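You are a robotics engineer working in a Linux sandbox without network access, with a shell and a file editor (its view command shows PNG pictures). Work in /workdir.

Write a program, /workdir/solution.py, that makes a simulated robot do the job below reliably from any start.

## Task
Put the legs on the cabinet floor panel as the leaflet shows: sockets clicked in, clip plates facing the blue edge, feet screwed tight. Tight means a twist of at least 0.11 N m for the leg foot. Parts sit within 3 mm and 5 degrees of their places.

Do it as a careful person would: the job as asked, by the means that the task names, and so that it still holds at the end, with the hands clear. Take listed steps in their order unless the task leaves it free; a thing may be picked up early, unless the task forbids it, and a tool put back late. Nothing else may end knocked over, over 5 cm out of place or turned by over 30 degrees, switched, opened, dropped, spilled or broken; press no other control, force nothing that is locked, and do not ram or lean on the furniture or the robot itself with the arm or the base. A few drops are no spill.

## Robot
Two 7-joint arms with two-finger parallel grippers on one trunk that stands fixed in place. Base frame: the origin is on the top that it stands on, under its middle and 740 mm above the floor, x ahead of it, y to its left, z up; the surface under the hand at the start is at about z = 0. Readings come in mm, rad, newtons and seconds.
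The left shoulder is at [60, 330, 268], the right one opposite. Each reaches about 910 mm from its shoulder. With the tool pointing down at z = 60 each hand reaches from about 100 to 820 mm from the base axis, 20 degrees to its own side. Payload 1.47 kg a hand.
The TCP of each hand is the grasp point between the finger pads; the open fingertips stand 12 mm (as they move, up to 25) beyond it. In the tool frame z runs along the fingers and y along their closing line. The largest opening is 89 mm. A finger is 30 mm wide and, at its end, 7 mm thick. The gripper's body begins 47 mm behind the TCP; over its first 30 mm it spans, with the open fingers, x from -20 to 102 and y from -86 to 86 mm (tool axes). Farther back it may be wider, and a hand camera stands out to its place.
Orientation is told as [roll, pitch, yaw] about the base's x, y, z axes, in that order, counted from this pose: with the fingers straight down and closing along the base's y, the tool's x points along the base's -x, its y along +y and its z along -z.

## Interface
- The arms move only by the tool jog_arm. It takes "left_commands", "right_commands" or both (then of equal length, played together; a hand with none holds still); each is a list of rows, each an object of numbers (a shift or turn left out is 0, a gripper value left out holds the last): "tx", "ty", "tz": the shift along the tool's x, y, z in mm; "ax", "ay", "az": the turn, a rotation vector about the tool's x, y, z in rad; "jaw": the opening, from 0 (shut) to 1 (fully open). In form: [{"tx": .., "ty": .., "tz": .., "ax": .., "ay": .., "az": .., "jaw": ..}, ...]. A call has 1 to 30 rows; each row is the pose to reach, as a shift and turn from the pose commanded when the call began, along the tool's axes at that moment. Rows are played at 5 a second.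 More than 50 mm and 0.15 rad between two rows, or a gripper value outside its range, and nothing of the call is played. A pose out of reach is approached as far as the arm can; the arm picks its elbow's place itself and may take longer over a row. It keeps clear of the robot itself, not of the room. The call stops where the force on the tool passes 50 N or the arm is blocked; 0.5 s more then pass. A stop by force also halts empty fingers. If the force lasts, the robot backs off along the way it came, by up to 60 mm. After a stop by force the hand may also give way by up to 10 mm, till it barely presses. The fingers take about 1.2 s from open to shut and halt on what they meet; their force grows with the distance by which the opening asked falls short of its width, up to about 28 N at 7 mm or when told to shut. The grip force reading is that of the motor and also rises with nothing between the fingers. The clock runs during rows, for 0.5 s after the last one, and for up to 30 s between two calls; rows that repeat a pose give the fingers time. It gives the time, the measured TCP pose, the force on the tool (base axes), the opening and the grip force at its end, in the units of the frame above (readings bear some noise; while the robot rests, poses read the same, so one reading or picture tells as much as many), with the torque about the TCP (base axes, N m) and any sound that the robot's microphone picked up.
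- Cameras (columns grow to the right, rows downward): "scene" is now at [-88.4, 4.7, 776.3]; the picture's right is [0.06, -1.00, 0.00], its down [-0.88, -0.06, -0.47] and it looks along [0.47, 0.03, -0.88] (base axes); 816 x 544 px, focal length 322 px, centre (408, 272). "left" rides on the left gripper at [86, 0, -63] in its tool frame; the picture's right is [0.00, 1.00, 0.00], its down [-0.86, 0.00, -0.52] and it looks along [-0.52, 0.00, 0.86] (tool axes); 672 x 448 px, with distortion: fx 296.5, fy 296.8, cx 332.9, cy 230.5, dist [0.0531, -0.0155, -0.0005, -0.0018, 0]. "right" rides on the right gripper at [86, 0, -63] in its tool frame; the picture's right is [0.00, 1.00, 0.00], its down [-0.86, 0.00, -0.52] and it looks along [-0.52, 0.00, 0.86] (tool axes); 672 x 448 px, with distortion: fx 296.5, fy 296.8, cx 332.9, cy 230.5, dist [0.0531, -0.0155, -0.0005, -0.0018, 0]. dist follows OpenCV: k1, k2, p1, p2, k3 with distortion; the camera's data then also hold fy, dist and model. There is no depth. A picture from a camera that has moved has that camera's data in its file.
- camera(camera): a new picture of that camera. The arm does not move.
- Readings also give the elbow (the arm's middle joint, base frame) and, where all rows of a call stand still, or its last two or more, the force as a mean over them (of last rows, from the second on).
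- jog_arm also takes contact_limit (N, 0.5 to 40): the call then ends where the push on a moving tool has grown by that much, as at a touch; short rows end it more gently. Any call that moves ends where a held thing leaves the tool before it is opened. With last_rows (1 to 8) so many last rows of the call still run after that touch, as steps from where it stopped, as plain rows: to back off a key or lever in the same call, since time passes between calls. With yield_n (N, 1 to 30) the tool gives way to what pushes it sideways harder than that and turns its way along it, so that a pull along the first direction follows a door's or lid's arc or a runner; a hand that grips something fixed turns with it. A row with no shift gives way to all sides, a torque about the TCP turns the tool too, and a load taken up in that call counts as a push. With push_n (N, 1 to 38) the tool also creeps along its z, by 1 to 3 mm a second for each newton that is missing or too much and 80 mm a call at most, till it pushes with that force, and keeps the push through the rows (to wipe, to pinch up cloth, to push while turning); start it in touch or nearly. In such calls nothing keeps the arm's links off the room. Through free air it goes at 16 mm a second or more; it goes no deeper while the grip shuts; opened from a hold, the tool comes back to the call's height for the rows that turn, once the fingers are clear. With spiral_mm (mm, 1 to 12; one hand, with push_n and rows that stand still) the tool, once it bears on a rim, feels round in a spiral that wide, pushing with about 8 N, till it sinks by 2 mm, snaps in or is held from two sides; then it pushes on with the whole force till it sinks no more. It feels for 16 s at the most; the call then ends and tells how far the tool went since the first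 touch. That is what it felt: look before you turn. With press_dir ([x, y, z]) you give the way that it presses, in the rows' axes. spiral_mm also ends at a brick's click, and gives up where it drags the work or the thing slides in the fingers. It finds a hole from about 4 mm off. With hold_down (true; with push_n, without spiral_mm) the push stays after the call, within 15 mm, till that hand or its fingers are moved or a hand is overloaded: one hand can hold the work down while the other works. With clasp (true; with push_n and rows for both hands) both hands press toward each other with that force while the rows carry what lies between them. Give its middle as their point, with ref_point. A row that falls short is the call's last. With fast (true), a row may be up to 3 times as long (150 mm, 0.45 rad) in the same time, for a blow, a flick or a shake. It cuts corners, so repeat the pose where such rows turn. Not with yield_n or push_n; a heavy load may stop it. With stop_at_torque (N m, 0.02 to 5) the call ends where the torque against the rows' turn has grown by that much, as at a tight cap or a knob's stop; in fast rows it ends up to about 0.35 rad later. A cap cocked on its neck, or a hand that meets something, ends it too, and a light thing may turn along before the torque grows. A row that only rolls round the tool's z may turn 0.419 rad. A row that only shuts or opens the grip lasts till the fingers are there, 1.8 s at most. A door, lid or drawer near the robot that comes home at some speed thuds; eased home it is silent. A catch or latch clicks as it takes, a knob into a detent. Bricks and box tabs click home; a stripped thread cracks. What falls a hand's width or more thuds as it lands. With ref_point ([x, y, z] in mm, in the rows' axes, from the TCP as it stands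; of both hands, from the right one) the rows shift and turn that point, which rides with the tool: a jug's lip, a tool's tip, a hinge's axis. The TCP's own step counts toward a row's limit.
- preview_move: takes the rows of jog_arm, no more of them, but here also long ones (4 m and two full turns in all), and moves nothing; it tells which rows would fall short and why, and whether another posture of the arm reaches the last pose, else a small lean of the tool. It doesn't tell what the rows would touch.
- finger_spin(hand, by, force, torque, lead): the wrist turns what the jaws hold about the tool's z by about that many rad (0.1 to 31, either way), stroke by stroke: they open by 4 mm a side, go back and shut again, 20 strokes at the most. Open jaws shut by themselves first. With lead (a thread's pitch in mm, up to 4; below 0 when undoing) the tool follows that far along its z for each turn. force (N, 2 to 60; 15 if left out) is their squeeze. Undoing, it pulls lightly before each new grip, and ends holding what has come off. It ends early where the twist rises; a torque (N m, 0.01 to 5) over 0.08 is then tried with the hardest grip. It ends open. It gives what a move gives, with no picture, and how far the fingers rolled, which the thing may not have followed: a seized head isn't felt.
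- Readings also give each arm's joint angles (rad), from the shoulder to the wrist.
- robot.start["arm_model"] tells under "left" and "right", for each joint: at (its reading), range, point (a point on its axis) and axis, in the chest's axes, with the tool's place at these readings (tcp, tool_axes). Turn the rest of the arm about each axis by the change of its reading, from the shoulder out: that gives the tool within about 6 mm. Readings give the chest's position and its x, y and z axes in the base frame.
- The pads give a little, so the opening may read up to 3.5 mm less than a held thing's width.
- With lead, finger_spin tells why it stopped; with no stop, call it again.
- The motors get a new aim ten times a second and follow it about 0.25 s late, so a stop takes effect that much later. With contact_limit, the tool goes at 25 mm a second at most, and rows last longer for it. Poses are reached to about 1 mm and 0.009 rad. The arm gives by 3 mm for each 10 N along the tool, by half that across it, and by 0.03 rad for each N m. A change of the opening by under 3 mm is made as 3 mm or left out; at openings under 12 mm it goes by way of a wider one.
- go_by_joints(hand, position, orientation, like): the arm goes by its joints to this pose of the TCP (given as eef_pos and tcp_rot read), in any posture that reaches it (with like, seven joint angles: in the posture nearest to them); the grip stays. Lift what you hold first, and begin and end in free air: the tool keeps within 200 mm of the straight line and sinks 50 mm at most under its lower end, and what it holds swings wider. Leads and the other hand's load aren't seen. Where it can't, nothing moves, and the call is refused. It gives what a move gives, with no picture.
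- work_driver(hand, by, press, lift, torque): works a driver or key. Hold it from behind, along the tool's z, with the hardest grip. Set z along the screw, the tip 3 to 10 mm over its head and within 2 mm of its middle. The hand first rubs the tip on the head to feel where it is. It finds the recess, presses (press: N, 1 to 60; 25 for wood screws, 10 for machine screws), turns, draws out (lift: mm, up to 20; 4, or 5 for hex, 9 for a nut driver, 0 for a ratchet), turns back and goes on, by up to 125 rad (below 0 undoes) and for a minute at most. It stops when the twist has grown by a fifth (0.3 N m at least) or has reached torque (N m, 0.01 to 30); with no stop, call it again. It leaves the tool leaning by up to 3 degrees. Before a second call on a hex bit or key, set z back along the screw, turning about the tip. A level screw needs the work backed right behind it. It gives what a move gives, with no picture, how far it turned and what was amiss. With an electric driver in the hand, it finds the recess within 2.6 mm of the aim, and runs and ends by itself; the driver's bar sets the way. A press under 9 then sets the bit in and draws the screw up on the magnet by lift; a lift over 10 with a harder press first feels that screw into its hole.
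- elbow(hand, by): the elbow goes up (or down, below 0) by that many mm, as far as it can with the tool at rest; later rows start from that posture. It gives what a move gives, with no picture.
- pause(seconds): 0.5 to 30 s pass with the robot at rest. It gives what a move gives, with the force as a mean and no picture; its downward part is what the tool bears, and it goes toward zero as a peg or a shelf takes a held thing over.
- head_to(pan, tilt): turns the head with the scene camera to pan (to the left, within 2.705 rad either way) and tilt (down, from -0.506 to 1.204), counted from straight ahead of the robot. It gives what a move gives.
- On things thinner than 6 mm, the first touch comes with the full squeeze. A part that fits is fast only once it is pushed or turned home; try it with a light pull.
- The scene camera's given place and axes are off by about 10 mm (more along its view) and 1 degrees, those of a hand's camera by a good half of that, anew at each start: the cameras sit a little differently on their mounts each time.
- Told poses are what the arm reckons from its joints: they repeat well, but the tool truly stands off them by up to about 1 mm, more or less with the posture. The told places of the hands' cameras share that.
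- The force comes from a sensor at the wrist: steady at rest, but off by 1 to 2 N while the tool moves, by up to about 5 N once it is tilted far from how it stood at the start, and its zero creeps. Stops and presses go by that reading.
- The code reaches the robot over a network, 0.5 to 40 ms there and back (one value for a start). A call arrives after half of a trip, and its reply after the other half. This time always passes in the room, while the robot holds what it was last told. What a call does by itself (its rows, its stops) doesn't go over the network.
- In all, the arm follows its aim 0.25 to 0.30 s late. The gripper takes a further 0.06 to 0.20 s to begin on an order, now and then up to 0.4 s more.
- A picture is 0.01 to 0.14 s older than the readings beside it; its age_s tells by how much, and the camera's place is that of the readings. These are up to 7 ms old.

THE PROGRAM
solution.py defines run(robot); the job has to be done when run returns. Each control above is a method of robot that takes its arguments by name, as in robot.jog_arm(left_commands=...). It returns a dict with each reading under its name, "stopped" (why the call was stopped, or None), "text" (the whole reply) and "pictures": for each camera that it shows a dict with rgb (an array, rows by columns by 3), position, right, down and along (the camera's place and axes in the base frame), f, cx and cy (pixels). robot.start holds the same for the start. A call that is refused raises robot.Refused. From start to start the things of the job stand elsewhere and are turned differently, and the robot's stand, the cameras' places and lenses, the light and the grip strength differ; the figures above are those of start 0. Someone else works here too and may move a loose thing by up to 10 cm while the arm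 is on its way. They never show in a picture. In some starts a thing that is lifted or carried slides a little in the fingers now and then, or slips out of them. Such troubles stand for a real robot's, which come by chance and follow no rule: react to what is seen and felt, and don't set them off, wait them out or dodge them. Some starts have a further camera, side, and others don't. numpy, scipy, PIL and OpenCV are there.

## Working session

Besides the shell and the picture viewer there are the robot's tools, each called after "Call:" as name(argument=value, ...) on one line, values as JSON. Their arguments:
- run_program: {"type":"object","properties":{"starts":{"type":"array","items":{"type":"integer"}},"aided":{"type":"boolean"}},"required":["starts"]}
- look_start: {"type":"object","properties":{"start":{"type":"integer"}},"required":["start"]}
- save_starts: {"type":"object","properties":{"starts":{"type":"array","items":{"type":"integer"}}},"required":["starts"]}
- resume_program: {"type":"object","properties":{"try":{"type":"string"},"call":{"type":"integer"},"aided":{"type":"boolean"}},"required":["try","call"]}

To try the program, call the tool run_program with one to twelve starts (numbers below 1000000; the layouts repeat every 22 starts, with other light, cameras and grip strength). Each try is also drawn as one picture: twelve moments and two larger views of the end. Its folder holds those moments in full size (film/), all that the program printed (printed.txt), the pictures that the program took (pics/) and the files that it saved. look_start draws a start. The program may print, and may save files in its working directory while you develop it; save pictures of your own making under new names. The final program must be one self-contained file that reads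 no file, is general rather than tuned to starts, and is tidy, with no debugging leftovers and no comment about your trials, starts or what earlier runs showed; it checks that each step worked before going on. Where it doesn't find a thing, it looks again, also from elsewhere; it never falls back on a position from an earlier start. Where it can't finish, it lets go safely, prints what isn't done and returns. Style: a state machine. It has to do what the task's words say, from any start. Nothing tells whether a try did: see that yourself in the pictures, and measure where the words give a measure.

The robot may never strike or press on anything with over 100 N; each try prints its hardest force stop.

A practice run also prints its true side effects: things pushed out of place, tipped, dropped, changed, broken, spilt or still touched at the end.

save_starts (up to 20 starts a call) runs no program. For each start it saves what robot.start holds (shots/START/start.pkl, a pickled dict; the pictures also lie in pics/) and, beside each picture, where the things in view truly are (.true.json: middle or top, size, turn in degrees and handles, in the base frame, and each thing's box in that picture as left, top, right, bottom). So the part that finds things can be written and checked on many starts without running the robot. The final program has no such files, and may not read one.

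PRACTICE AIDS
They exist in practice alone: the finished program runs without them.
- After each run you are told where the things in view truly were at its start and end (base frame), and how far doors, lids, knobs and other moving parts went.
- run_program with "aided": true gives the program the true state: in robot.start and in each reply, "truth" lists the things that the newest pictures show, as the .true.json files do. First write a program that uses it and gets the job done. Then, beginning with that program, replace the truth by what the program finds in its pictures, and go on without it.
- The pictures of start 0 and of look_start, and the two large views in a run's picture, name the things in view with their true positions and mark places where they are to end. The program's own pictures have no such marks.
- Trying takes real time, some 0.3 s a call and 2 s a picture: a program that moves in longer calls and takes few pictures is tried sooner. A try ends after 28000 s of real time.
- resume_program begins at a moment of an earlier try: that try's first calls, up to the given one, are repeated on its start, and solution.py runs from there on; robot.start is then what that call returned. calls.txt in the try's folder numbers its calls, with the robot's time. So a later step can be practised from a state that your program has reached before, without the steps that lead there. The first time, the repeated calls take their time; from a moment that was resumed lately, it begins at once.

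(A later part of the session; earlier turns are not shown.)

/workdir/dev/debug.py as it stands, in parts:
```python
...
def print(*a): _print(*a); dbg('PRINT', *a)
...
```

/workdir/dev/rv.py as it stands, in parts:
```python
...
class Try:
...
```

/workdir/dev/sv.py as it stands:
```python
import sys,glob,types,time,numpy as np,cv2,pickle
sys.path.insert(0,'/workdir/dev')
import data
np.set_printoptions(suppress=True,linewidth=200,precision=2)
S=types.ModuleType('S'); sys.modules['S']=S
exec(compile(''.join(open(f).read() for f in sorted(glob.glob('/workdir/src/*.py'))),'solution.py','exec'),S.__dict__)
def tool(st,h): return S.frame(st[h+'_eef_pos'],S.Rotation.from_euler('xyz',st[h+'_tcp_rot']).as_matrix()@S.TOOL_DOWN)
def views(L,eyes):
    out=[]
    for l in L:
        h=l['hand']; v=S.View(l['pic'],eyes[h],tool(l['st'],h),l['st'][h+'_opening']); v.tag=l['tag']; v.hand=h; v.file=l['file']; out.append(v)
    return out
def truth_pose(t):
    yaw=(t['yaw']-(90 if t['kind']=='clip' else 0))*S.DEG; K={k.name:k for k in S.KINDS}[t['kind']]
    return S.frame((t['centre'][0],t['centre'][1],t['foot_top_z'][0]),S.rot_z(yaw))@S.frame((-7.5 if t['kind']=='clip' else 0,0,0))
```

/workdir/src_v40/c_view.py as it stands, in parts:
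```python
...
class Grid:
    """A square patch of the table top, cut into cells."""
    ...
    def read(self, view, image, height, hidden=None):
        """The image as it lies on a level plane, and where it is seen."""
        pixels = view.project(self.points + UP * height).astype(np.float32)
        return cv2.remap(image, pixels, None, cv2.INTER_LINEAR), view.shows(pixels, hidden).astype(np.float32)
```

```bash
cd /workdir && sed -n 301,580p src/j_job.py
```

```text
            # In the hand's shadow a part takes on the colour of the wood; less is asked with each new attempt.
            part.doubtful = listed and fit.score < (0.2 if close else 0.35) / len(part.tried)
            if listed and fit.score > 0.35:
                # The turn of a standing leg is that of its tenon, which does not matter for the grip.
                standing_leg = part.kind is LEG and stands(expected)
                part.pose = frame(fit.pose[:3, 3], expected[:3, :3]) if standing_leg else fit.pose
            if not listed or part.doubtful or not grip_is_free(arm, part, grip, 0):
                arm.move(backed(expected @ grip.pose, HOVER))
                if close:
                    self.look_around()
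                return self.choose
            if not close:
                arm.move(backed(part.pose @ grip.pose, clear))
        self.close_on(part.pose @ grip.pose, clear, grip.width)
        self.take_load(part.pose)
        arm.load.pose[1, 3] = inverse(grip.pose)[1, 3]
        arm.go(lift_way(arm.pose()))
        self.measure_load(arm.look())
        return self.put_down if self.hole is None else self.aim

    def put_down(self):
        """Put the part down, as nearly upright as the grip allows, where it is easier to take."""
        arm = self.arm
        self.hole = self.home = None
        rest = best_rest(arm, self.arms, self.openings, self.rests)
        if rest is None:
            return self.finish
        self.rests = self.rests[-3:] + [rest]
        planned = arm.load.pose
        arm.travel(lift_way(rest @ inverse(planned))[-1])
        self.measure_load(arm.look())
        if arm.load.kind is LEG:
            rest = rest @ frame(axes=rot_z(yaw_of(inverse(planned) @ arm.load.pose)))
        laid = Part(arm.load.kind, rest, seen_from=1000, doubtful=True)
        self.room.parts.append(laid)
        arm.go(lift_way(rest @ inverse(arm.load.pose))[::-1][:-1])
        arm.tare()
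        arm.feel(-UP * 18, 4, 4)
        arm.feel(-UP * 14, 1, 2.5)
        arm.release()
        laid.doubtful = not stands(rest)
        arm.move(backed(arm.pose(), HOVER))
        return self.choose

    def aim(self):
        """Carry the part over its place and measure both in one picture."""
        arm, room, kind = self.arm, self.room, self.arm.load.kind
        angle = best_turn(arm, arm.load, self.hole)
        if angle is None or not self.allows("aim"):
            return self.put_down
        self.seat = seat_pose(room, kind, self.hole) @ frame(axes=rot_z(angle))
        self.home = self.seat @ inverse(arm.load.pose)
        arm.travel(shifted(self.home, UP * (kind.rim - kind.seat + HOVER_AT_PLACE)))
        view = arm.look()
        self.measure_load(view)
        motion = self.measure_place(view)
        seat, held = motion @ self.seat, arm.pose() @ arm.load.pose
        if kind is LEG:
            socket = self.measure_fitted(view, motion, room.fitted(SOCKET, self.hole)).pose
            square = yaw_of(held) + wrap(yaw_of(socket) - yaw_of(held), QUARTER)
            seat = frame((*socket[:2, 3], seat[2, 3]), rot_z(square))
        elif kind is not CLIP:
            seat = frame(seat[:3, 3], rot_z(yaw_of(held)))
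        planned, self.seat, self.home = self.home, seat, seat @ inverse(arm.load.pose)
        as_planned = row_count(planned, self.home) < 2 and abs(self.home[2, 3] - planned[2, 3]) < 5
        return self.insert if as_planned else self.aim

    # States: fitting

    def insert(self):
        """Lower the part by feel; where it meets the rim, the torque tells which way to shift it."""
        arm, kind, held = self.arm, self.arm.load.kind, self.arm.load.pose
        rise = UP * (kind.rim - kind.seat + 4)
        lowest = lowest_level(arm, self.home)
        if kind is CLIP:
            arm.move(shifted(self.home, rise + UP * 28))
            arm.feel(-UP * 28, 3, 3)
        else:
            arm.move(shifted(self.home, rise))
        for _ in range(6):
            arm.align(held[:3, 3], self.seat[:3, 3])
            arm.tare()
            arm.lower(lowest, 4 if kind in (SOCKET, FOOT) else 8 if kind is LEG else 2.5)
            if arm.pose()[2, 3] < max(lowest + 2.5, self.home[2, 3] + kind.slack):
                return {SOCKET: self.click, FOOT: self.start_thread}.get(kind, self.let_go)
            force, torque = arm.wrench()[:3], 1000 * arm.wrench()[3:]
            torque -= np.cross(arm.pose()[:3, :3] @ held[:3, 3], force)
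            toward_contact = unit(np.cross(UP, torque))
            self.seat = shifted(self.seat, toward_contact if kind in (CLIP, FOOT) else -toward_contact)
            arm.nudge([UP * (self.home[2, 3] + rise[2] + 2 - arm.pose()[2, 3]) * share for share in (0.5, 1)])
            if kind is LEG and abs(torque[2]) > 20:
                self.seat = self.seat @ frame(axes=rot_z(2.5 * DEG * np.sign(torque[2])))
                arm.move(shifted(self.seat, rise) @ inverse(held))
        raise Setback(f"the {kind.name} did not go in")

    def click(self):
        """Push the socket home, giving way sideways between the pushes."""
        arm = self.arm
        for push in (25, 32, 38, 38, 38):
            if "snap" not in arm.sounds:
                arm.nudge([0.1 * arm.wrench()[:3] * (1, 1, 0)])
                arm.play([row((0, 0, 0))] * 8, push_n=push, press_dir=(-UP @ arm.pose()[:3, :3]).tolist())
        if "snap" not in arm.sounds:
            arm.nudge([-UP, -2 * UP, -2 * UP])
        if "snap" not in arm.sounds:
            raise Setback("the socket did not click")
        return self.let_go

    def let_go(self):
        """Leave the part in its place."""
        arm = self.arm
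        arm.unload()
        self.note_fitted()
        self.part.fast = "snap" in arm.sounds
        arm.release(10)
        arm.move(shifted(arm.pose(), UP * 90))
        return self.check

    def start_thread(self):
        """Leave the foot resting on its thread."""
        arm = self.arm
        arm.unload()
        self.note_fitted()
        self.seen = shifted(self.seat, UP * (arm.pose()[2, 3] - self.home[2, 3]))
        arm.release()
        return self.screw

    def screw(self):
        """Turn the foot down its thread, stroke by stroke and slowly at the end, till it is tight."""
        arm, foot = self.arm, self.part
        axis, opening, held = self.seat[:3, 3], FOOT.width + 12, (inverse(self.home) @ self.seat)[:3, 3]
        height = self.seen[2, 3] - axis[2]

        def turned(angle, rise):
            return frame(axis + UP * max(rise, 0), rot_z(angle)) @ frame(-axis) @ self.home

        def angle_now():
            return yaw_of(arm.pose() @ inverse(self.home))

        first, last = stroke_range(arm, turned, opening, self.hole)
        arm.move(turned(0, height))
        for _ in range(int(12 * np.pi / max(first - last, 0.5))):
            if arm.follow([turned(angle, height) for angle in (*np.arange(angle_now(), first, STROKE_STEP), first)]):
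                raise Setback("the hand met something in turning back")
            arm.align(held, axis)
            arm.tare()
            arm.grip(0)
            if arm.opening() < FOOT.width - 5:
                raise Setback("the fingers did not close on the foot")
            start = angle_now()
            stroke = np.arange(start, last, -STROKE_STEP if height > 3 else -STROKE_STEP / 5)
            arm.wind([turned(angle, height - (start - angle) * THREAD_LEAD) for angle in stroke], held, STROKE_TWIST)
            height -= (start - angle_now()) * THREAD_LEAD
            twist = arm.twist(held)
            arm.grip(opening)
            foot.fast = twist - arm.twist(held) > TIGHT
            if foot.fast:
                break
        arm.move(shifted(arm.pose(), UP * 90))
        return self.check

    def trim(self):
        """Turn a clip so that its plate faces the blue edge."""
        arms = sorted(self.arms, key=lambda arm: arm is not self.arm)
        way = turning_way(arms, self.seen, self.seat)
        if not way:
            self.room.need = 1.0
            way = turning_way(arms, self.seen, self.seat)
        if not way:
            return self.regrip
        arm, grip = way
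        self.take_over(arm)
        arm.grip(grip.opening)
        arm.travel(backed(self.seen @ grip.pose, HOVER))
        self.close_on(self.seen @ grip.pose, 28, grip.width)
        arm.follow([pose @ grip.pose for pose in line(self.seen, self.seat, 2, 0.03) + [self.seat]])
        arm.grip(grip.opening)
        arm.move(backed(self.seat @ grip.pose, HOVER))
        return self.check

    def regrip(self):
        """Take hold again of a part that has not gone home."""
        if self.home is None or not self.allows("regrip"):
            return self.finish
        arm, kind = self.arm, self.part.kind
        pose = shifted(self.home, UP * (self.seen[2, 3] - self.seat[2, 3]))
        arm.grip(kind.width + 12)
        arm.travel(shifted(pose, UP * 70))
        if kind is FOOT:
            return self.screw
        self.close_on(pose, 60, kind.width)
        self.take_load(self.seen)
        arm.move(shifted(arm.pose(), UP * (kind.rim - kind.seat + 40)), 10)
        self.counts["aim"] = 0
        return self.aim

    def check(self):
        """See whether the part sits in its place."""
        part, view = self.part, self.arm.look()
        motion = self.measure_place(view)
        fit = self.measure_fitted(view, motion, part)
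        self.seen, seat = fit.pose, motion @ part.pose
        if fit.score < (0.3 if part.kind is CLIP else 0.45):
            part.tried = part.tried or [view.tool]
            if len(part.tried) < 3 and self.go_and_see(part, [self.arm]):
                return self.check
            self.room.parts.remove(part)
            self.home = None
            return self.search
        if self.seen[2, 3] > seat[2, 3] + SEATED or part.kind in (SOCKET, FOOT) and not part.fast:
            return self.regrip
        if part.kind is CLIP and abs(yaw_of(inverse(seat) @ self.seen)) > (2 + 0.8 * self.counts["trim"]) * DEG:
            self.seat = seat
            return self.trim if self.allows("trim") else self.finish
        if part.kind is SOCKET:
            part.pose = frame(part.pose[:3, 3], rot_z(yaw_of(self.seen)))
        part.done, self.home, self.rests = True, None, []
        self.counts["search"] = self.counts["inspect"] = 0
        return self.choose

    def review(self):
        """Look at a clip once more at the end, as tightening the foot may have turned its leg."""
        self.hole = self.counts["review"] - 1
        self.part = self.room.fitted(CLIP, self.hole)
        self.part.tried, self.counts["trim"] = [], 1
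        if not self.go_and_see(self.part, nearest_first(self.arms, self.part)):
            return self.choose
        self.part.done = False
        return self.check

    # States: setbacks and the end

    def recover(self):
        """Get the hand clear and find out how things stand."""
        arm = self.arm
        if arm is None:
            return self.survey
        lost = arm.load is not None and not arm.holds()
        if lost:
            arm.load = None
            if self.home is not None and flat_distance(arm.pose()[:3, 3], self.home[:3, 3]) < 50:
                self.note_fitted()
        arm.unload()
        if not arm.load and arm.opening() > 5:
            arm.release()
        arm.withdraw()
        if self.views:
            return self.calibrate_closely
        if arm.load:
            return self.put_down if self.hole is None else self.aim
        arm.grip(FULL_OPENING)
        if self.part in self.room.parts and self.part.hole is not None and not self.part.done:
            return self.check
        if self.part in self.room.loose():
            self.part.doubtful = True
        return self.search if lost else self.choose

    def finish(self):
        """Set down whatever is still held and take the hands away."""
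        for arm in self.arms:
            with suppress(Setback):
                if arm.holds():
                    arm.tare()
                    arm.lower(20, 3)
                    arm.release()
                    arm.move(backed(arm.pose(), HOVER))
            arm.load, arm.barred = None, []
            with suppress(Setback):
                if self.room:
                    self.park(arm)


def run(robot):
    Job(robot).run()
```

```bash
cd /workdir && cat src/i_plan.py
```

```text
# --------------------------------------------------------------------------- grips and places

HOVER = 100.0         # how far behind its grip the hand first looks at a part
HOVER_AT_PLACE = 75.0
PLATE_WIDTH, PLATE_THICKNESS = 50.0, 4.5
STROKE_STEP = 7.5 * DEG
SHOVES = (40, 80, 130, 190, 260)    # how far a part may be pushed
RUN_UP = 10.0
CAMERA = np.array([86.0, 0, -63])    # in the tool frame
SIDES = np.array([0, 45, -45, 90, -90, 135, -135, 180]) * DEG
LEANS = np.array([0, 20, -20, 30, -30, 40, -40]) * DEG
SPINS = np.stack([rot_z(angle) for angle in np.arange(0, 360, 5) * DEG])
# Spots for putting a part down, in the panel's frame and from its middle outward.
RESTS = sorted(np.vstack([block((0, -40, 35, -85), (0, -45, 45, -80, 80), (PANEL_TOP,)),
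                          block((0, -80, 80), (-300, 300, -380, 380), (0,))]), key=np.linalg.norm)


@dataclass
class Grip:
    """A way of gripping a part; the pose is the tool's, in the part's frame."""
    kind: Kind
    pose: np.ndarray
    width: float
    lean: float
    drawback: float = 0.0
    opening: float = 0.0
    room: float = 0.0

    def load(self):
        """The part as it lies in the fingers."""
        return Part(self.kind, inverse(self.pose))


def backed(pose, distance):
    return pose @ frame((0, 0, -distance))


def grip_from_above(kind, closing, lean=0.0, middle=0.0, width=None):
    """The two grips that close along this heading, around a point that far from the part's axis."""
    width = width or kind.width
    tips = max(kind.tips, (17.5 if kind is SOCKET else 3.5) + 15 * abs(np.sin(lean)))
    place = rot_z(closing) @ (middle, 0, tips)
    drawback = 8 * abs(lean) + 3 * (width != kind.width) + (15 * abs(np.cos(closing)) if width == CLIP.width else 0)
    poses = [backed(frame(place, tool_axes(closing + side, lean)), finger_reach(width)) for side in (QUARTER, -QUARTER)]
    return [Grip(kind, pose, width, lean, drawback) for pose in poses]


def grips_across(kind, leans):
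    """Grips across an upright part, with which it can be set into its place."""
    closings = QUARTER + np.arange(-16, 17, 8) * DEG if kind is CLIP else np.arange(0, 180, 10) * DEG
    grips = [grip for closing in closings for lean in leans for grip in grip_from_above(kind, closing, lean)]
    # A finger that comes in askew over a clip's plate would meet the plate's end.
    return [grip for grip in grips if kind is not CLIP or -grip.pose[0, 2] * abs(grip.pose[0, 1]) < 0.1]


def any_grips(kind):
    """All grips on an upright part; a clip can also be taken lengthwise, or by its wall with one finger inside."""
    ways = grips_across(kind, LEANS)
    if kind is CLIP:
        ways += [grip for lean in LEANS for grip in grip_from_above(kind, 0, lean, 7, 56)]
        walls = [(0, 24, 22)] + [(side * angle * DEG, 18.6, 11) for side in (1, -1) for angle in (70, 80, 90)]
        ways += [grip for closing, middle, width in walls for grip in grip_from_above(kind, closing, 0, middle, width)]
    return ways


def grips_around(part):
    """Grips on a part that lies in any way: the fingers close level and lean as far as they can."""
    grips = []
    for closing, middle, width in part.kind.holds:
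        closing = part.pose[:3, :3] @ closing
        down = unit(closing * closing[2] - UP)
        for side in (closing, -closing) if abs(closing[2]) < 0.2 else ():
            for lean in np.arange(-60, 51, 10) * DEG:
                centre = frame(apply(part.pose, middle), np.stack([np.cross(side, down), side, down], 1) @ rot_y(-lean))
                for tips in ((0, 0, 12), (7, 0, 6), (-7, 0, 6)):
                    pose = inverse(part.pose) @ backed(centre @ frame(tips), finger_reach(width))
                    x, y, z = apply(inverse(pose), part.kind.corners).T
                    if np.abs(y[(np.abs(x) < 17) & (z < finger_reach(width) + 2)]).max(initial=0) < width / 2 + 1.5:
                        off_centre = abs(tips[0]) / 2 + abs(middle[2] - part.kind.height / 2) / 10
                        grips.append(Grip(part.kind, pose, width, lean, 5 * lean ** 2 + off_centre))
    return grips


def awkwardness(arm, pose):
    """A cost for the turn of the camera toward the arm's own shoulder."""
    angle = abs(wrap(yaw_of(pose) - heading(pose[:3, 3] - SHOULDER[arm.hand])))
    return 1.5 * angle + 40 * max(angle - 150 * DEG, 0)


def nearest_first(arms, part):
    return sorted(arms, key=lambda arm: arm.distance(part.pose))


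def way_through(stops):
    return [pose for start, goal in zip(stops, stops[1:]) for pose in line(start, goal, 20)]


def lift_way(pose):
    raised = shifted(pose, UP * 25)
    return line(pose, raised, 13) + line(raised, backed(raised, HOVER - 25), 25)


def clearing_distance(grip):
    """How far behind the grip the part still lies ahead of the open fingertips."""
    return finger_reach(grip.opening) + 10 - apply(inverse(grip.pose), grip.kind.corners)[:, 2].min()


def grip_is_free(arm, part, grip, least=1.5):
    """Whether there is room for the grip and the lift; the load may brush what it already lies against."""
    pose, corners = part.pose @ grip.pose, apply(part.pose, part.kind.corners)
    if arm.gaps([pose] + line(pose, backed(pose, HOVER), 20), grip.opening, [part]).min() < least:
        return False
    touching = [other for other in arm.room.parts if other.gaps(corners).min() < 3]
    least = np.clip(arm.room.gaps(corners + UP * 25, touching).min() - 1, -2 - 10 * arm.room.need, least)
    return arm.gaps(lift_way(pose)[1:], grip.width, touching, grip.load()).min() > least


def grip_is_reached(arm, part, grip):
    """Whether the arm has a way to the grip, and away from it with its load."""
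    pose = part.pose @ grip.pose
    return (arm.route(parking(arm.hand), backed(pose, HOVER), grip.opening)
            and arm.route(lift_way(pose)[-1], parking(arm.hand), grip.width, grip.load()))


def best_grip(arm, part, ways, suits=lambda grip: True):
    """Of these grips, the one with the most room around it that the arm can make and that suits, or None."""
    if arm.distance(part.pose) > 850:
        return None
    options = []
    for width in {grip.width for grip in ways}:
        alike = [grip for grip in ways if grip.width == width]
        for slack in (14, 7):
            gaps = arm.hand_gaps([part.pose @ grip.pose for grip in alike], width + slack, [part])
            options += [replace(grip, opening=width + slack, room=min(gap, 10) + slack / 2)
                        for grip, gap in zip(alike, gaps) if gap > 1.5]
    options.sort(key=lambda grip: awkwardness(arm, part.pose @ grip.pose) + grip.drawback - grip.room
                 + 20 * part.was_tried(backed(part.pose @ grip.pose, HOVER)))
    return next((grip for grip in options if posture(arm.hand, part.pose @ grip.pose) is not None
                 and grip_is_free(arm, part, grip) and suits(grip) and grip_is_reached(arm, part, grip)), None)


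def viewpoint(arm, part, offset):
    """A pose from which the arm sees the part from a new side, or None; a fitted clip is not seen from behind."""
    sides = yaw_of(part.pose) + offset + SIDES[:5 if part.kind is CLIP and part.hole is not None else None]
    poses = []
    for distance in (140, 210):
        for lean in np.array([15, 0, 30, -20, -35]) * DEG:
            around = [backed(frame(part.middle(), tool_axes(side, lean)), distance) for side in sides]
            poses += sorted(around, key=lambda pose: awkwardness(arm, pose))
    return next((pose for pose in poses if not part.was_tried(pose)
                 and arm.room.in_sight(part.middle(), apply(pose, CAMERA))
                 and arm.gaps([pose], FULL_OPENING)[0] > FLIGHT_GAP
                 and arm.route(parking(arm.hand), pose, FULL_OPENING)), None)


def seat_pose(room, kind, hole):
    """Where a part belongs; a leg lies square with its socket and a clip's plate faces the blue edge."""
    if kind is LEG:
        return shifted(room.fitted(SOCKET, hole).pose, UP * (LEG.seat - SOCKET.seat))
    return room.hole(hole) @ frame(UP * kind.seat, rot_z(np.pi))


def best_turn(arm, load, hole):
    """The turn about its axis with which the arm can best set the load into its place, or None."""
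    kind, room = load.kind, arm.room
    swings = np.array([0, 18, -18] if kind is FOOT else [0]) * DEG
    options = []
    for angle in {CLIP: [0.0], FOOT: np.arange(24) * 15 * DEG}.get(kind, np.arange(4) * QUARTER):
        home, *turned = (seat_pose(room, kind, hole) @ frame(axes=rot_z(angle + swing)) @ inverse(load.pose)
                         for swing in swings)
        way = line(home, shifted(home, UP * (kind.rim - kind.seat + HOVER_AT_PLACE)), 30)
        gap = arm.gaps([*turned, home, *way], kind.width + 12, room.stack(hole)).min()
        if gap > 3:
            off_panel = flat_distance(apply(home, CAMERA * (1, 1, 0)), room.panel[:3, 3])
            options.append((awkwardness(arm, home) + off_panel / 15 - min(gap, 25), angle))
    return min(options)[1] if options else None


def servers(arms, kind, hole):
    """The arms that can set a part into this place, each with its lean; upright hands if there are any."""
    for lean in (0, 30 * DEG, 40 * DEG, 20 * DEG):
        closings = np.array([90, 74, 106] if kind is CLIP else [0, 30, 60]) * DEG
        loads = [grip.load() for closing in closings for grip in grip_from_above(kind, closing, lean)]
        able = [(arm, lean) for arm in arms if any(best_turn(arm, load, hole) is not None for load in loads)]
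        if able:
            return able
    return []


def direct_way(openings, parts):
    """The first way of taking one of the parts straight to a place: arm, part, grip and hole; or None."""
    for hole, arm, lean in openings:
        for part in parts:
            grip = best_grip(arm, part, grips_across(part.kind, [lean]),
                             lambda grip: best_turn(arm, grip.load(), hole) is not None)
            if grip:
                return arm, part, grip, hole
    return None


def relay_way(arms, parts):
    """The first way of taking one of the parts at all, to put it down where it is easier to take; or None."""
    for part in parts:
        for arm in nearest_first(arms, part):
            grip = best_grip(arm, part, any_grips(part.kind))
            if grip:
                return arm, part, grip, None
    return None


def lowest_level(arm, home):
    """How low the TCP may go in setting the load into its place; with a clip, the leg may meet the palm first."""
    poses = [shifted(home, UP * rise) for rise in range(-2, 30)]
    free = arm.hand_gaps(poses, arm.opening()) > 0.5 if arm.load.kind is CLIP else [True]
    return poses[np.argmax(free)][2, 3]


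def stroke_range(arm, turned, opening, hole):
    """The angles between which the hand can turn about a leg; turned(angle, rise) gives its pose."""
    def limit(step):
        angle = 0.0
        while abs(angle) < 150 * DEG and arm.gaps([turned(angle, 10), turned(angle + step, 0)], opening,
                                                  arm.room.stack(hole)).min() > 2:
            angle += step
        return angle

    first, last = limit(STROKE_STEP), limit(-STROKE_STEP)
    first = min(first, max(90 * DEG, last + 180 * DEG))
    return first, max(last, first - 180 * DEG)


def turning_grips():
    """Grips for turning a fitted clip: on both ends of its plate from the front, or on one end from the side."""
    tips = [((42 - 15 * lean, 0, 6 + 15 * np.sin(lean)), 0, lean, PLATE_WIDTH, 14)
            for lean in np.arange(0, 41, 10) * DEG]
    tips += [((32.7, end * (17 + 15 * np.cos(lean)), 15 - 15 * np.sin(lean)), end * QUARTER, lean, PLATE_THICKNESS, 10)
             for lean in np.array([40, 35, 45, 30, 50]) * DEG for end in (1, -1)]
    return [Grip(CLIP, backed(frame(place, axes), finger_reach(width)), width, lean, opening=width + slack)
            for place, side, lean, width, slack in tips
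            for axes in (tool_axes(side, lean), tool_axes(side + np.pi, -lean))]


def turning_way(arms, clip, seat):
    """A way of turning a fitted clip from its pose into its seat: arm and grip; or None."""
    for grip in turning_grips():
        stops = [backed(clip @ grip.pose, HOVER), clip @ grip.pose, seat @ grip.pose, backed(seat @ grip.pose, HOVER)]
        for arm in arms:
            clips = [part for part in arm.room.parts if part.kind is CLIP]
            if (arm.gaps(way_through(stops), grip.opening, clips).min() > 1
                    and arm.route(parking(arm.hand), stops[0], grip.opening)):
                return arm, grip
    return None


def laid_axes(load, width, lie):
    """The load's axes when it is laid down in this way, or None if the hand would be in the way."""
    options = lie @ SPINS[:1 if load.kind is CLIP else None]
    ups = options[:, 2] @ load.pose[:3, :3].T
    axes = options[np.argmin(ups[:, 2] + np.abs(ups[:, 1]))]
    home = load.kind.resting(axes, np.zeros(3)) @ inverse(load.pose)
    spheres = placed(home, hand_balls(width + 16))
    return axes if home[2, 2] < -0.4 and (spheres[:, 2] - spheres[:, 3]).min() > 2.5 else None


def free_rests(arm, load, width, lie):
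    """Poses, on the panel or beside it, in which the arm can lay its load down in this way."""
    room, kind, axes = arm.room, load.kind, laid_axes(load, width, lie)
    space = 50 if stands(lie) else 70
    spots = apply(room.panel, RESTS)
    if lie[2, 2] < 0.9:
        # A part that is still to be righted needs room for a leaning hand.
        spots = sorted(spots, key=lambda spot: -room.gaps(spot + circle(110, 110, 12)).mean())
    for spot in spots if axes is not None else ():
        if room.beyond_rim(spot) > -60 or room.gaps(spot[None] + UP * 80)[0] < space or any(
                part.gaps(spot[None] + UP * 10)[0] < space for part in room.parts):
            continue
        rests = [kind.resting(rot_z(angle) @ axes, spot) for angle in np.arange(0, 360, 15) * DEG]
        ways = ([rest @ inverse(load.pose)] + lift_way(rest @ inverse(load.pose))
                for rest in sorted(rests, key=lambda rest: awkwardness(arm, rest @ inverse(load.pose))))
        free = (way[0] @ load.pose for way in ways if arm.gaps([*way, backed(way[0], HOVER)], width + 16).min() > 2
                and arm.route(parking(arm.hand), way[-1], width, load))
        yield from islice(free, 1 if kind is not CLIP and abs(lie[2, 2]) > 0.9 else None)


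def righting_way(arms, part, lies):
    """A way of taking a fallen part so that it can be laid down in the first of these lies possible; or None."""
    grips = grips_around(part)
    for lie in lies:
        laid = [(grip, laid_axes(grip.load(), grip.width, lie)) for grip in grips]
        ways = [replace(grip, drawback=grip.drawback + 10 * (axes @ grip.pose[:3, 2])[2])
                for grip, axes in laid if axes is not None]
        for arm in nearest_first(arms, part):
            grip = best_grip(arm, part, ways,
                             lambda grip: next(free_rests(arm, grip.load(), grip.width, lie), None) is not None)
            if grip:
                return arm, part, grip, None
    return None


def opening_shifts(room, part):
    """The shifts by which the part can be moved to where it has more room, the best first."""
    corners = apply(part.pose, part.kind.corners)
    raised = corners * (1, 1, 0) + UP * (corners[:, 2].min() + 60)

    def merit(shift):
        way = flat_distance(part.middle() + shift, OPEN_SPOT) + np.linalg.norm(shift)
        return room.gaps(raised + shift, [part]).min() - way / 30

    def is_free(shift):
        gaps = room.gaps(corners + UP * 4 + np.linspace(0 * shift, shift, 9)[:, None], [part]).min(1)
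        return gaps.min() > gaps[0] - 1.5 and room.beyond_rim(part.middle() + shift) < -60

    shifts = np.vstack([circle(length, 0, 24) for length in SHOVES]) @ room.panel[:3, :3].T
    return sorted((shift for shift in shifts if merit(shift) > merit(0 * shift) - 3 and is_free(shift)),
                  key=merit, reverse=True)


def shoving_poses(arm, part, ahead):
    """Poses of the shut fingers just behind a part, or inside the ring of a standing clip."""
    corners = apply(part.pose, part.kind.corners)
    low, high = corners[:, 2].min(), corners[:, 2].max()
    spot = (part.middle() - (((part.middle() - corners) @ ahead).max() + 2 * RUN_UP) * ahead)[:2]
    behind, inside = [], []
    for lean in LEANS:
        raised = 15 * abs(np.sin(lean))
        for axes in (tool_axes(heading(ahead) + side, lean) for side in SIDES):
            behind += [backed(frame((*spot, height + raised), axes), finger_reach(0))
                       for height in (low + 6, PANEL_TOP + 3.5) if height < high - 10]
            if part.kind is CLIP and stands(part.pose) and axes[:, 2] @ ahead < 0.1:
                through = frame(apply(part.pose, UP * 28), axes)
                inside.append(backed(through, finger_reach(0) - (16 - raised) / np.cos(lean)))
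    return [pose for poses, skip in ((inside, [part]), (behind, [])) if poses
            for pose in compress(poses, arm.hand_gaps(poses, 0, skip) > 2)]


def shoving_way(arms, part):
    """A way of moving a part into the open with shut fingers: arm, part, first pose and shift; or None."""
    for shift in opening_shifts(arms[0].room, part):
        for pose in shoving_poses(arms[0], part, unit(shift)):
            end = shifted(pose, shift + RUN_UP * unit(shift))
            stops = [backed(pose, HOVER), pose, end, backed(end, HOVER)]
            for arm in nearest_first(arms, part):
                if (arm.gaps(way_through(stops), 0, [part]).min() > 1
                        and all(arm.route(parking(arm.hand), stop, 0) for stop in stops[::3])):
                    return arm, part, pose, shift
    return None


def best_rest(arm, arms, openings, used):
    """The most upright new pose in which the arm can put its load down, if possible one to be taken on from."""
    kind = arm.load.kind
    for index, lie in enumerate(kind.lies):
        first, upright = None, lie[2, 2] > 0.9
        rests = free_rests(arm, arm.load, arm.width, lie)
        for rest in islice((rest for rest in rests if all(row_count(rest, old) > 1 for old in used)), 150):
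            first = rest if first is None else first
            pose, stray = (levelled(kind, rest), 4 * DEG) if upright else (rest, 12 * DEG)
            outcomes = (Part(kind, frame(pose[:3, 3] + (3 * side, 0, 0), rot_z(stray * side) @ pose[:3, :3]))
                        for side in (1, -1))
            if all(direct_way(openings, [part]) if upright else righting_way(arms, part, kind.lies[:min(index, 3)])
                   for part in outcomes):
                return rest
        if first is not None:
            return first
    return None
```

```bash
cd /workdir && cat dev/debug.py && ls runs/042_start260 && ls runs/042_start260/pics | head -30 && tail -30 runs/042_start247/debug.txt | cut -c1-260
```

```text
# ---- dev only
import pickle, time, traceback
LOG = []
TRUTH = {}
def _r(a, n=1): return np.round(np.asarray(a, float), n).tolist()
def _p(pose): return f"{_r(pose[:3,3])} {_r(turn_vector(pose[:3,:3])/DEG)}"
def _held(pose): 
    R = pose[:3,:3]; return f"{_r(pose[:3,3],2)} ax{_r(R[:2,2]/DEG)} yaw{np.arctan2(R[1,0],R[0,0])/DEG:.1f}"
_print = print
_file = open('debug.txt', 'w')
def dbg(*a): _print(*a, file=_file, flush=True)
def print(*a): _print(*a); dbg('PRINT', *a)
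def _wrap(cls, name, after=None, before=None):
    f = getattr(cls, name)
    def g(self, *a, **k):
        if before: before(self, *a, **k)
        r = f(self, *a, **k)
        if after: after(self, r, *a, **k)
        return r
    g.__name__ = name
    setattr(cls, name, g)
_n = [0]
_real_call = Arm.call
def _call(self, control, **k):
    _n[0] += 1
    self.readings['heard'] = None
    try: return _real_call(self, control, **k)
    finally:
        r = self.readings
        opts = {a: b for a, b in k.items() if not a.endswith('commands') and a not in ('hand', 'position', 'orientation', 'like', 'ref_point', 'press_dir')}
        rows = k.get(self.hand + '_commands')
        dbg(f"   {_n[0]} t{r['t']:.0f} {self.hand[0]} {control[:3]}{len(rows) if rows else ''} {' '.join(f'{a[:4]}{b}' for a, b in opts.items())} {_s(self.read('eef_pos'))} {_s(self.read('tcp_rot')/DEG)} F{_s(self.wrench()[:3])} T{_s(self.wrench()[3:],2)} op{self.opening()}", (r.get('stopped') or '')[:110], r.get('heard') or '')
def _s(a, n=1): return '[' + ' '.join(f'{x:.{n}f}' for x in a) + ']'
Arm.call = _call
def _look(self, v):
    _n[0] += 1
    LOG.append(dict(n=_n[0], hand=self.hand, tool=v.tool, opening=v.opening, mount=self.eye.mount.copy(), gain=self.eye.gain.copy(), state=CUR[0],
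                    load=self.load and (self.load.kind.name, self.load.pose.copy()), panel=self.room and self.room.panel,
                    parts=self.room and [(p.kind.name, p.pose.copy(), p.hole, p.score) for p in self.room.parts], standing=self.room and self.room.standing, rim=self.room and self.room.rim))
    dbg(f"   {_n[0]} look")
_wrap(Arm, 'look', _look)
CUR = ['']
def _state(name):
    def before(self):
        CUR[0] = name
        dbg(f"== {name} cpu{time.process_time():.0f}", *( (self.arm.hand, self.part.kind.name, _r(self.part.pose[:3,3]), 'hole', self.hole, f'lean {self.grip.lean/DEG:.0f} room {self.grip.room:.0f} op {self.grip.opening}') if name == 'pick' else ()))
        if name == 'recover' and self.arm: dbg('  joints', self.arm.hand, _r(self.arm.read('joint angles'), 3))
        if name == 'choose': dbg('  loose', [(p.kind.name[0], *_r(p.pose[:2,3], 0), round(float(p.score), 1), *(['?'] * bool(p.doubtful)), *([f't{tilt_of(p.pose)/DEG:.0f}'] * (not stands(p.pose)))) for p in self.room.loose()])
    _wrap(Job, name, before=before)
for _name in 'survey calibrate_closely choose search inspect pick put_down aim insert click screw let_go check recover finish start_thread trim regrip shove review'.split(): _state(_name)
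_ml = Job.measure_load
def _measure_load(self, view):
    before = self.arm.load.pose.copy(); _ml(self, view)
    dbg(f"  load {self.arm.load.kind.name} s{self.arm.load.score:.2f} in tool {_held(self.arm.load.pose)} moved {_p(inverse(before) @ self.arm.load.pose)}")
Job.measure_load = _measure_load
_wrap(Job, 'measure_fitted', lambda self, r, view, motion, part: dbg(f"  fitted {part.kind.name} {part.hole} s{r.score:.2f} off {_p(inverse(motion @ part.pose) @ r.pose)}"))
_rp = refit_panel
def refit_panel(view, panel, near, hidden):
    r = _rp(view, panel, near, hidden); dbg('  panel', _r(apply(r @ inverse(panel), near) - near, 2), round(wrap(yaw_of(r) - yaw_of(panel)) / DEG, 2)); return r
_run = run
def run(robot):
    try: _run(robot)
    except Exception: print(traceback.format_exc())
    finally: pickle.dump(LOG, open('views.pkl', 'wb'))
calls.txt
debug.txt
film
film.png
pics
printed.txt
solution.py
views.pkl
000_left.json
000_left.png
000_right.json
000_right.png
000_scene.json
000_scene.png
007_left.json
007_left.png
010_left.json
010_left.png
012_left.json
012_left.png
014_left.json
014_left.png
017_left.json
017_left.png
019_right.json
019_right.png
021_right.json
021_right.png
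023_right.json
023_right.png
026_right.json
026_right.png
028_right.json
028_right.png
031_left.json
031_left.png
033_left.json
033_left.png
== choose cpu117
  loose []
== shove cpu117
== search cpu117
   1099 t1808 l go_  [370.5 442.8 400.1] [-0.1 28.0 -160.1] F[-0.5 -0.7 -0.1] T[0.10 -0.05 0.06] op88.9  
   1100 look
   1101 t1809 l go_  [370.3 216.6 399.8] [-0.2 28.2 159.9] F[-0.6 -0.6 -0.1] T[0.09 -0.05 0.08] op88.9  
   1102 look
   1103 t1811 l go_  [224.8 44.5 399.6] [0.0 28.1 120.1] F[-0.4 -0.5 -0.2] T[0.09 -0.03 0.07] op88.9  
   1104 look
   1105 t1812 l go_  [31.5 1.9 399.8] [-0.2 28.0 85.0] F[-0.6 -0.6 -0.2] T[0.11 -0.06 0.07] op88.9  
   1106 look
   1107 t1815 l go_  [294.6 466.0 349.8] [0.2 -0.1 -150.0] F[-0.6 -0.1 0.0] T[0.07 -0.09 0.03] op88.9  
   1108 look
   1109 t1817 r go_  [370.9 -442.7 400.0] [0.1 28.0 159.8] F[-1.1 0.8 -0.1] T[-0.09 -0.14 -0.03] op88.9  
   1110 look
   1111 t1819 r go_  [370.7 -217.6 400.5] [-0.1 28.0 -159.9] F[-0.1 0.7 -0.4] T[-0.08 -0.04 -0.02] op88.9  
   1112 look
   1113 t1821 r go_  [224.2 -45.1 399.7] [0.0 27.9 -120.2] F[0.8 0.1 -0.7] T[0.02 0.09 0.09] op88.9  
   1114 look
   1115 t1823 r go_  [32.0 -0.8 399.9] [0.0 27.7 -85.3] F[1.0 -0.6 -0.4] T[0.09 0.11 0.11] op88.9  
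   1116 look
   1117 t1826 r go_  [294.0 -465.2 350.2] [-0.2 -0.1 150.1] F[-0.2 -0.0 0.0] T[0.00 -0.04 0.00] op88.9  
   1118 look
== choose cpu121
  loose []
== shove cpu121
== search cpu121
== finish cpu121
PRINT Not done: clip 1
```

```bash
cd /workdir/dev && cat > t114.py <<'E'
from rv import *
def woodmap(T):
    ns=[l['n'] for l in T.log if l['state'] in('survey','calibrate_closely')]
    first=[l for l in T.log if l['state'] not in('survey','calibrate_closely')][0]
    views=[T.view(n,True) for n in ns]
    grid=S.Grid((350,0),900,6); total,seen=0,1e-3; rgb=0
    for view in views:
        value,shown=grid.read(view,view.wood,0)
        shown*=np.linalg.norm(grid.points-view.centre,axis=-1)<750
        total,seen=total+value*shown,seen+shown
        rgb=rgb+grid.read(view,view.rgb,0)[0]*shown[...,None]
    return views,first['panel'],grid,total,seen,rgb
if __name__=='__main__':
    T=Try(sys.argv[1]); views,panel,grid,total,seen,rgb=woodmap(T)
    a=(rgb/seen[...,None])[::-1,::-1,::-1].astype(np.uint8); b=cv2.cvtColor((255*total/seen)[::-1,::-1].astype(np.uint8),cv2.COLOR_GRAY2BGR)
    b[(seen<.5)[::-1,::-1]]=(80,0,0)
    cv2.imwrite('/workdir/view/a.png',cv2.resize(np.hstack([a,b]),None,fx=2.5,fy=2.5))
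    print(panel.round(3))
E
python3 t114.py 042_start260; grep -n "^==\|PRINT\|fitted clip" ../runs/042_start247/debug.txt | tail -90 | cut -c1-170
```

```text
[[  1.     0.    -0.   259.69]
 [ -0.     1.    -0.   120.38]
 [ -0.    -0.     1.     0.  ]
 [  0.     0.     0.     1.  ]]
407:== pick cpu48 right clip [160.3, -158.1, 0.0] hole 0 lean 30 room 16 op 62
422:== aim cpu49
429:== insert cpu51
454:== let_go cpu51
457:== check cpu51
460:  fitted clip 0 s0.58 off [-0.0, -0.6, -0.9] [0.1, 0.2, 1.0]
461:== choose cpu52
465:== pick cpu53 left clip [101.1, 510.6, 0.0] hole None lean 20 room 17 op 62
477:== put_down cpu53
488:== choose cpu55
490:== pick cpu56 left clip [310.2, 119.5, 19.0] hole 1 lean 0 room 17 op 62
502:== aim cpu57
507:== insert cpu57
513:== let_go cpu57
516:== check cpu57
519:  fitted clip 1 s0.58 off [-0.8, -0.6, 1.3] [0.0, -0.3, -8.5]
520:== trim cpu59
530:== check cpu59
533:  fitted clip 1 s0.63 off [-0.3, -0.4, 0.7] [-0.1, -0.2, 0.4]
534:== choose cpu60
536:== pick cpu63 left foot [276.4, 418.6, 0.0] hole 0 lean 0 room 17 op 67
550:== aim cpu64
555:== insert cpu65
562:== start_thread cpu65
565:== screw cpu65
667:== check cpu65
671:== choose cpu65
673:== pick cpu67 left foot [432.7, 438.6, 0.0] hole 2 lean 0 room 17 op 67
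685:== aim cpu67
690:== insert cpu68
696:== start_thread cpu68
699:== screw cpu68
780:== check cpu68
784:== choose cpu68
788:== pick cpu70 right foot [265.5, -392.6, 0.0] hole 1 lean 0 room 17 op 67
797:== choose cpu70
799:== pick cpu72 right foot [605.1, -177.1, 0.0] hole 1 lean 0 room 17 op 67
814:== aim cpu72
820:== insert cpu73
827:== start_thread cpu73
830:== screw cpu73
960:== check cpu74
964:== choose cpu74
966:== pick cpu75 right foot [347.9, -412.5, 0.0] hole 3 lean 0 room 17 op 67
979:== aim cpu75
984:== insert cpu75
989:== start_thread cpu75
992:== screw cpu75
1115:== check cpu76
1119:== choose cpu76
1121:== review cpu76
1128:  fitted clip 0 s0.63 off [-1.0, -0.4, -0.8] [0.0, -0.2, 0.9]
1129:PRINT injected turn -7.5136575401240275
1130:== trim cpu78
1141:== check cpu78
1144:  fitted clip 0 s0.29 off [-0.0, -0.4, 18.8] [0.1, -0.1, -6.8]
1149:== check cpu80
1152:  fitted clip 0 s0.80 off [0.6, -0.2, -1.7] [-0.0, -0.2, -7.3]
1153:== trim cpu81
1167:== check cpu82
1170:  fitted clip 0 s0.23 off [-2.0, -0.1, 1.0] [0.0, -0.2, 6.5]
1174:== check cpu84
1177:  fitted clip 0 s0.17 off [3.0, 0.0, 52.7] [-0.0, 0.3, 0.1]
1178:== search cpu85
1201:== choose cpu89
1203:== shove cpu90
1204:== search cpu90
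1225:== choose cpu94
1227:== shove cpu94
1228:== search cpu94
1249:== choose cpu100
1251:== shove cpu100
1252:== search cpu100
1273:== choose cpu104
1275:== shove cpu104
1276:== search cpu104
1297:== choose cpu109
1299:== shove cpu109
1300:== search cpu109
1321:== choose cpu113
1323:== shove cpu113
1324:== search cpu113
1345:== choose cpu117
1347:== shove cpu117
1348:== search cpu117
1369:== choose cpu121
1371:== shove cpu121
1372:== search cpu121
1373:== finish cpu121
1374:PRINT Not done: clip 1
```

View /workdir/view/a.png

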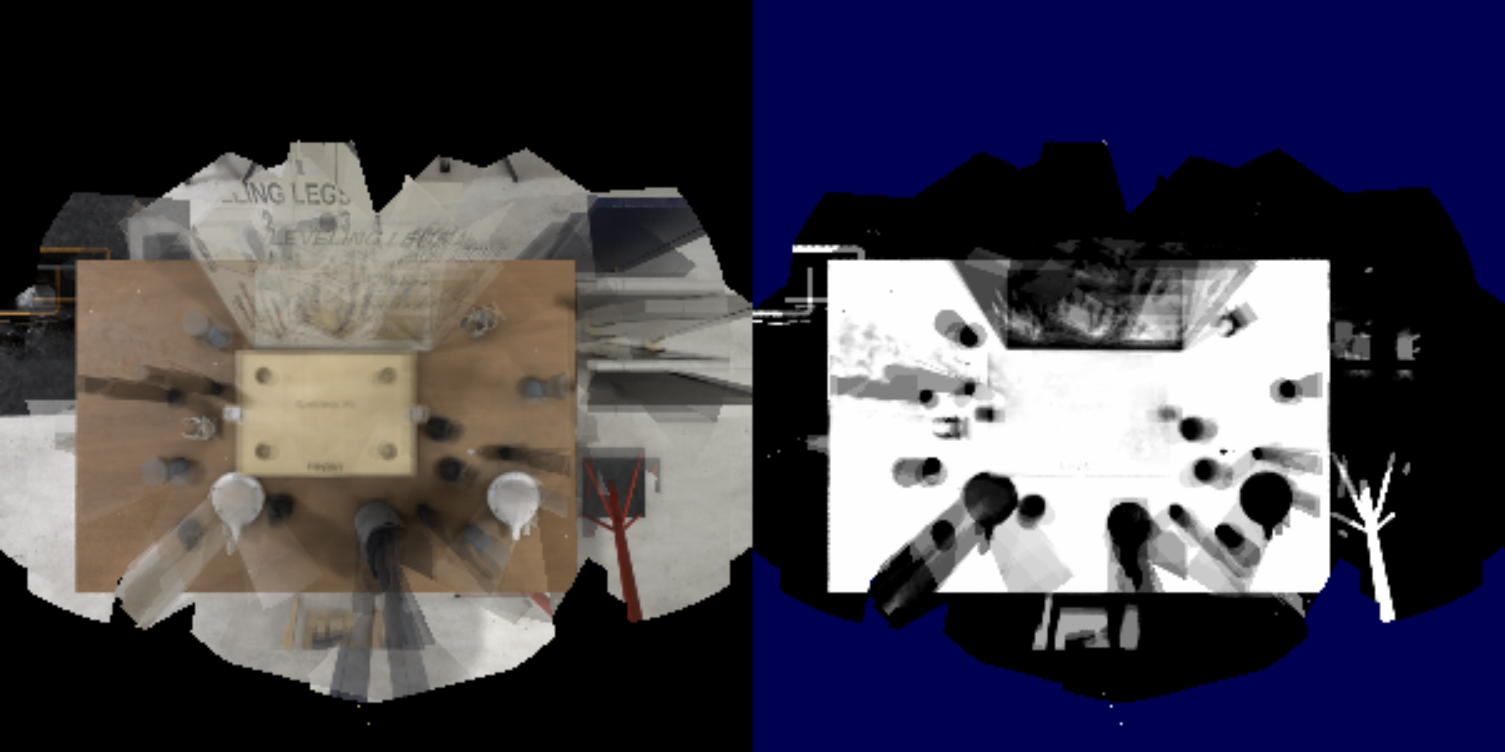

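```bash
cd /workdir/dev && grep -n -i "force\|blocked" ../runs/042_start260/debug.txt | grep -v PRINT | cut -c1-230 | head -14; cat > t115.py <<'E'
from t114 import *
T=Try('042_start260'); views,panel,grid,total,seen,rgb=woodmap(T)
wood = cv2.morphologyEx((total > 0.6 * seen).astype(np.uint8), cv2.MORPH_OPEN, np.ones((7, 7), np.uint8))
labels = cv2.connectedComponents(wood)[1]
top = labels == labels.flat[np.linalg.norm(grid.points - panel[:3, 3], axis=-1).argmin()]
print(cv2.boxPoints(cv2.minAreaRect(grid.points[top][:, :2].astype(np.float32))))
im=np.dstack([top*255,top*255,wood*255]).astype(np.uint8)[::-1,::-1]
f=cv2.imread('/workdir/runs/042_start260/pics/000_scene.png')
cv2.imwrite('/workdir/view/a.png',np.hstack([cv2.resize(im,(544,544)),f]))
E
python3 t115.py
```

```text
73:   63 t121 r jog17 cont4 [174.4 -19.7 51.5] [0.0 -0.1 -129.8] F[0.1 0.0 0.4] T[-0.03 0.01 0.00] op45.6 stopped in row 17 (right hand): the force on the tool changed by as much as was asked; the commanded pose now  
111:   88 t160 r jog17 cont4 [183.2 252.6 55.1] [0.0 -30.5 140.0] F[-1.5 0.0 1.7] T[0.02 -0.05 -0.03] op46.0 stopped in row 17 (right hand): the force on the tool changed by as much as was asked; the commanded pose now  
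155:   121 t216 l jog14 cont2.5 [267.9 110.2 63.7] [0.2 -30.4 129.9] F[0.0 0.2 0.9] T[-0.01 -0.02 0.00] op45.2 stopped in row 10 (left hand): the force on the tool changed by as much as was asked; the commanded pose now l 
184:   142 t247 l jog17 cont4 [345.0 258.7 50.8] [0.2 0.1 69.9] F[0.0 -0.1 0.8] T[0.03 0.03 0.01] op46.0 stopped in row 17 (left hand): the force on the tool changed by as much as was asked; the commanded pose now l 
224:   171 t294 l jog14 cont2.5 [265.6 114.5 62.6] [0.1 -20.0 135.0] F[0.1 0.0 0.7] T[-0.01 0.01 0.01] op45.6 stopped in row 10 (left hand): the force on the tool changed by as much as was asked; the commanded pose now l 
250:   189 t323 l jog17 cont4 [345.6 -19.4 50.9] [0.3 0.0 -150.2] F[-0.2 -0.2 0.2] T[0.02 -0.04 0.01] op45.6 stopped in row 16 (left hand): the force on the tool changed by as much as was asked; the commanded pose now l 
290:   215 t365 l jog24 cont8 [180.2 247.5 97.5] [0.0 -29.7 114.6] F[-0.4 0.4 1.5] T[-0.01 -0.01 -0.01] op37.6 stopped in row 24 (left hand): the force on the tool changed by as much as was asked; the commanded pose now l 
362:   261 t454 l jog24 cont8 [176.3 -19.7 114.9] [0.3 -0.1 -173.0] F[0.0 0.3 0.1] T[0.02 0.00 -0.01] op38.0 stopped in row 12 (left hand): the force on the tool changed by as much as was asked; the commanded pose now l 
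364:   263 t458 l jog15 cont8 [176.5 -19.8 101.6] [0.1 -0.2 -173.0] F[0.0 0.2 1.0] T[-0.01 0.00 -0.01] op38.0 stopped in row 15 (left hand): the force on the tool changed by as much as was asked; the commanded pose now l 
404:   290 t505 l jog24 cont8 [345.2 -21.5 115.6] [-0.4 0.9 -112.6] F[0.0 0.4 0.9] T[0.04 0.00 0.01] op37.6 stopped in row 12 (left hand): the force on the tool changed by as much as was asked; the commanded pose now l 
444:   318 t568 l jog23 cont2.5 [187.6 263.1 76.3] [0.7 -30.3 -167.4] F[0.0 -0.2 0.4] T[0.03 -0.01 0.00] op46.4 stopped in row 23 (left hand): the force on the tool changed by as much as was asked; the commanded pose now l 
516:   369 t655 l jog14 cont2.5 [265.4 114.4 53.3] [0.4 -20.4 134.3] F[-0.2 0.2 0.3] T[-0.02 -0.02 0.01] op48.0 stopped in row 10 (left hand): the force on the tool changed by as much as was asked; the commanded pose now l 
590:   420 t753 l jog15 cont4 [183.3 252.1 154.2] [-0.1 -30.2 134.8] F[0.1 0.3 1.0] T[-0.01 0.03 0.02] op52.8 stopped in row 8 (left hand): the force on the tool changed by as much as was asked; the commanded pose now li 
722:   541 t1012 r jog14 cont2.5 [262.3 126.2 60.4] [0.0 -20.2 -110.7] F[0.0 0.6 -0.3] T[-0.11 0.01 0.02] op53.2 stopped in row 10 (right hand): the force on the tool changed by as much as was asked; the commanded pose now  
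[[-352.61  658.02]
 [  39.76 -649.87]
 [ 681.6  -457.32]
 [ 289.23  850.57]]
```

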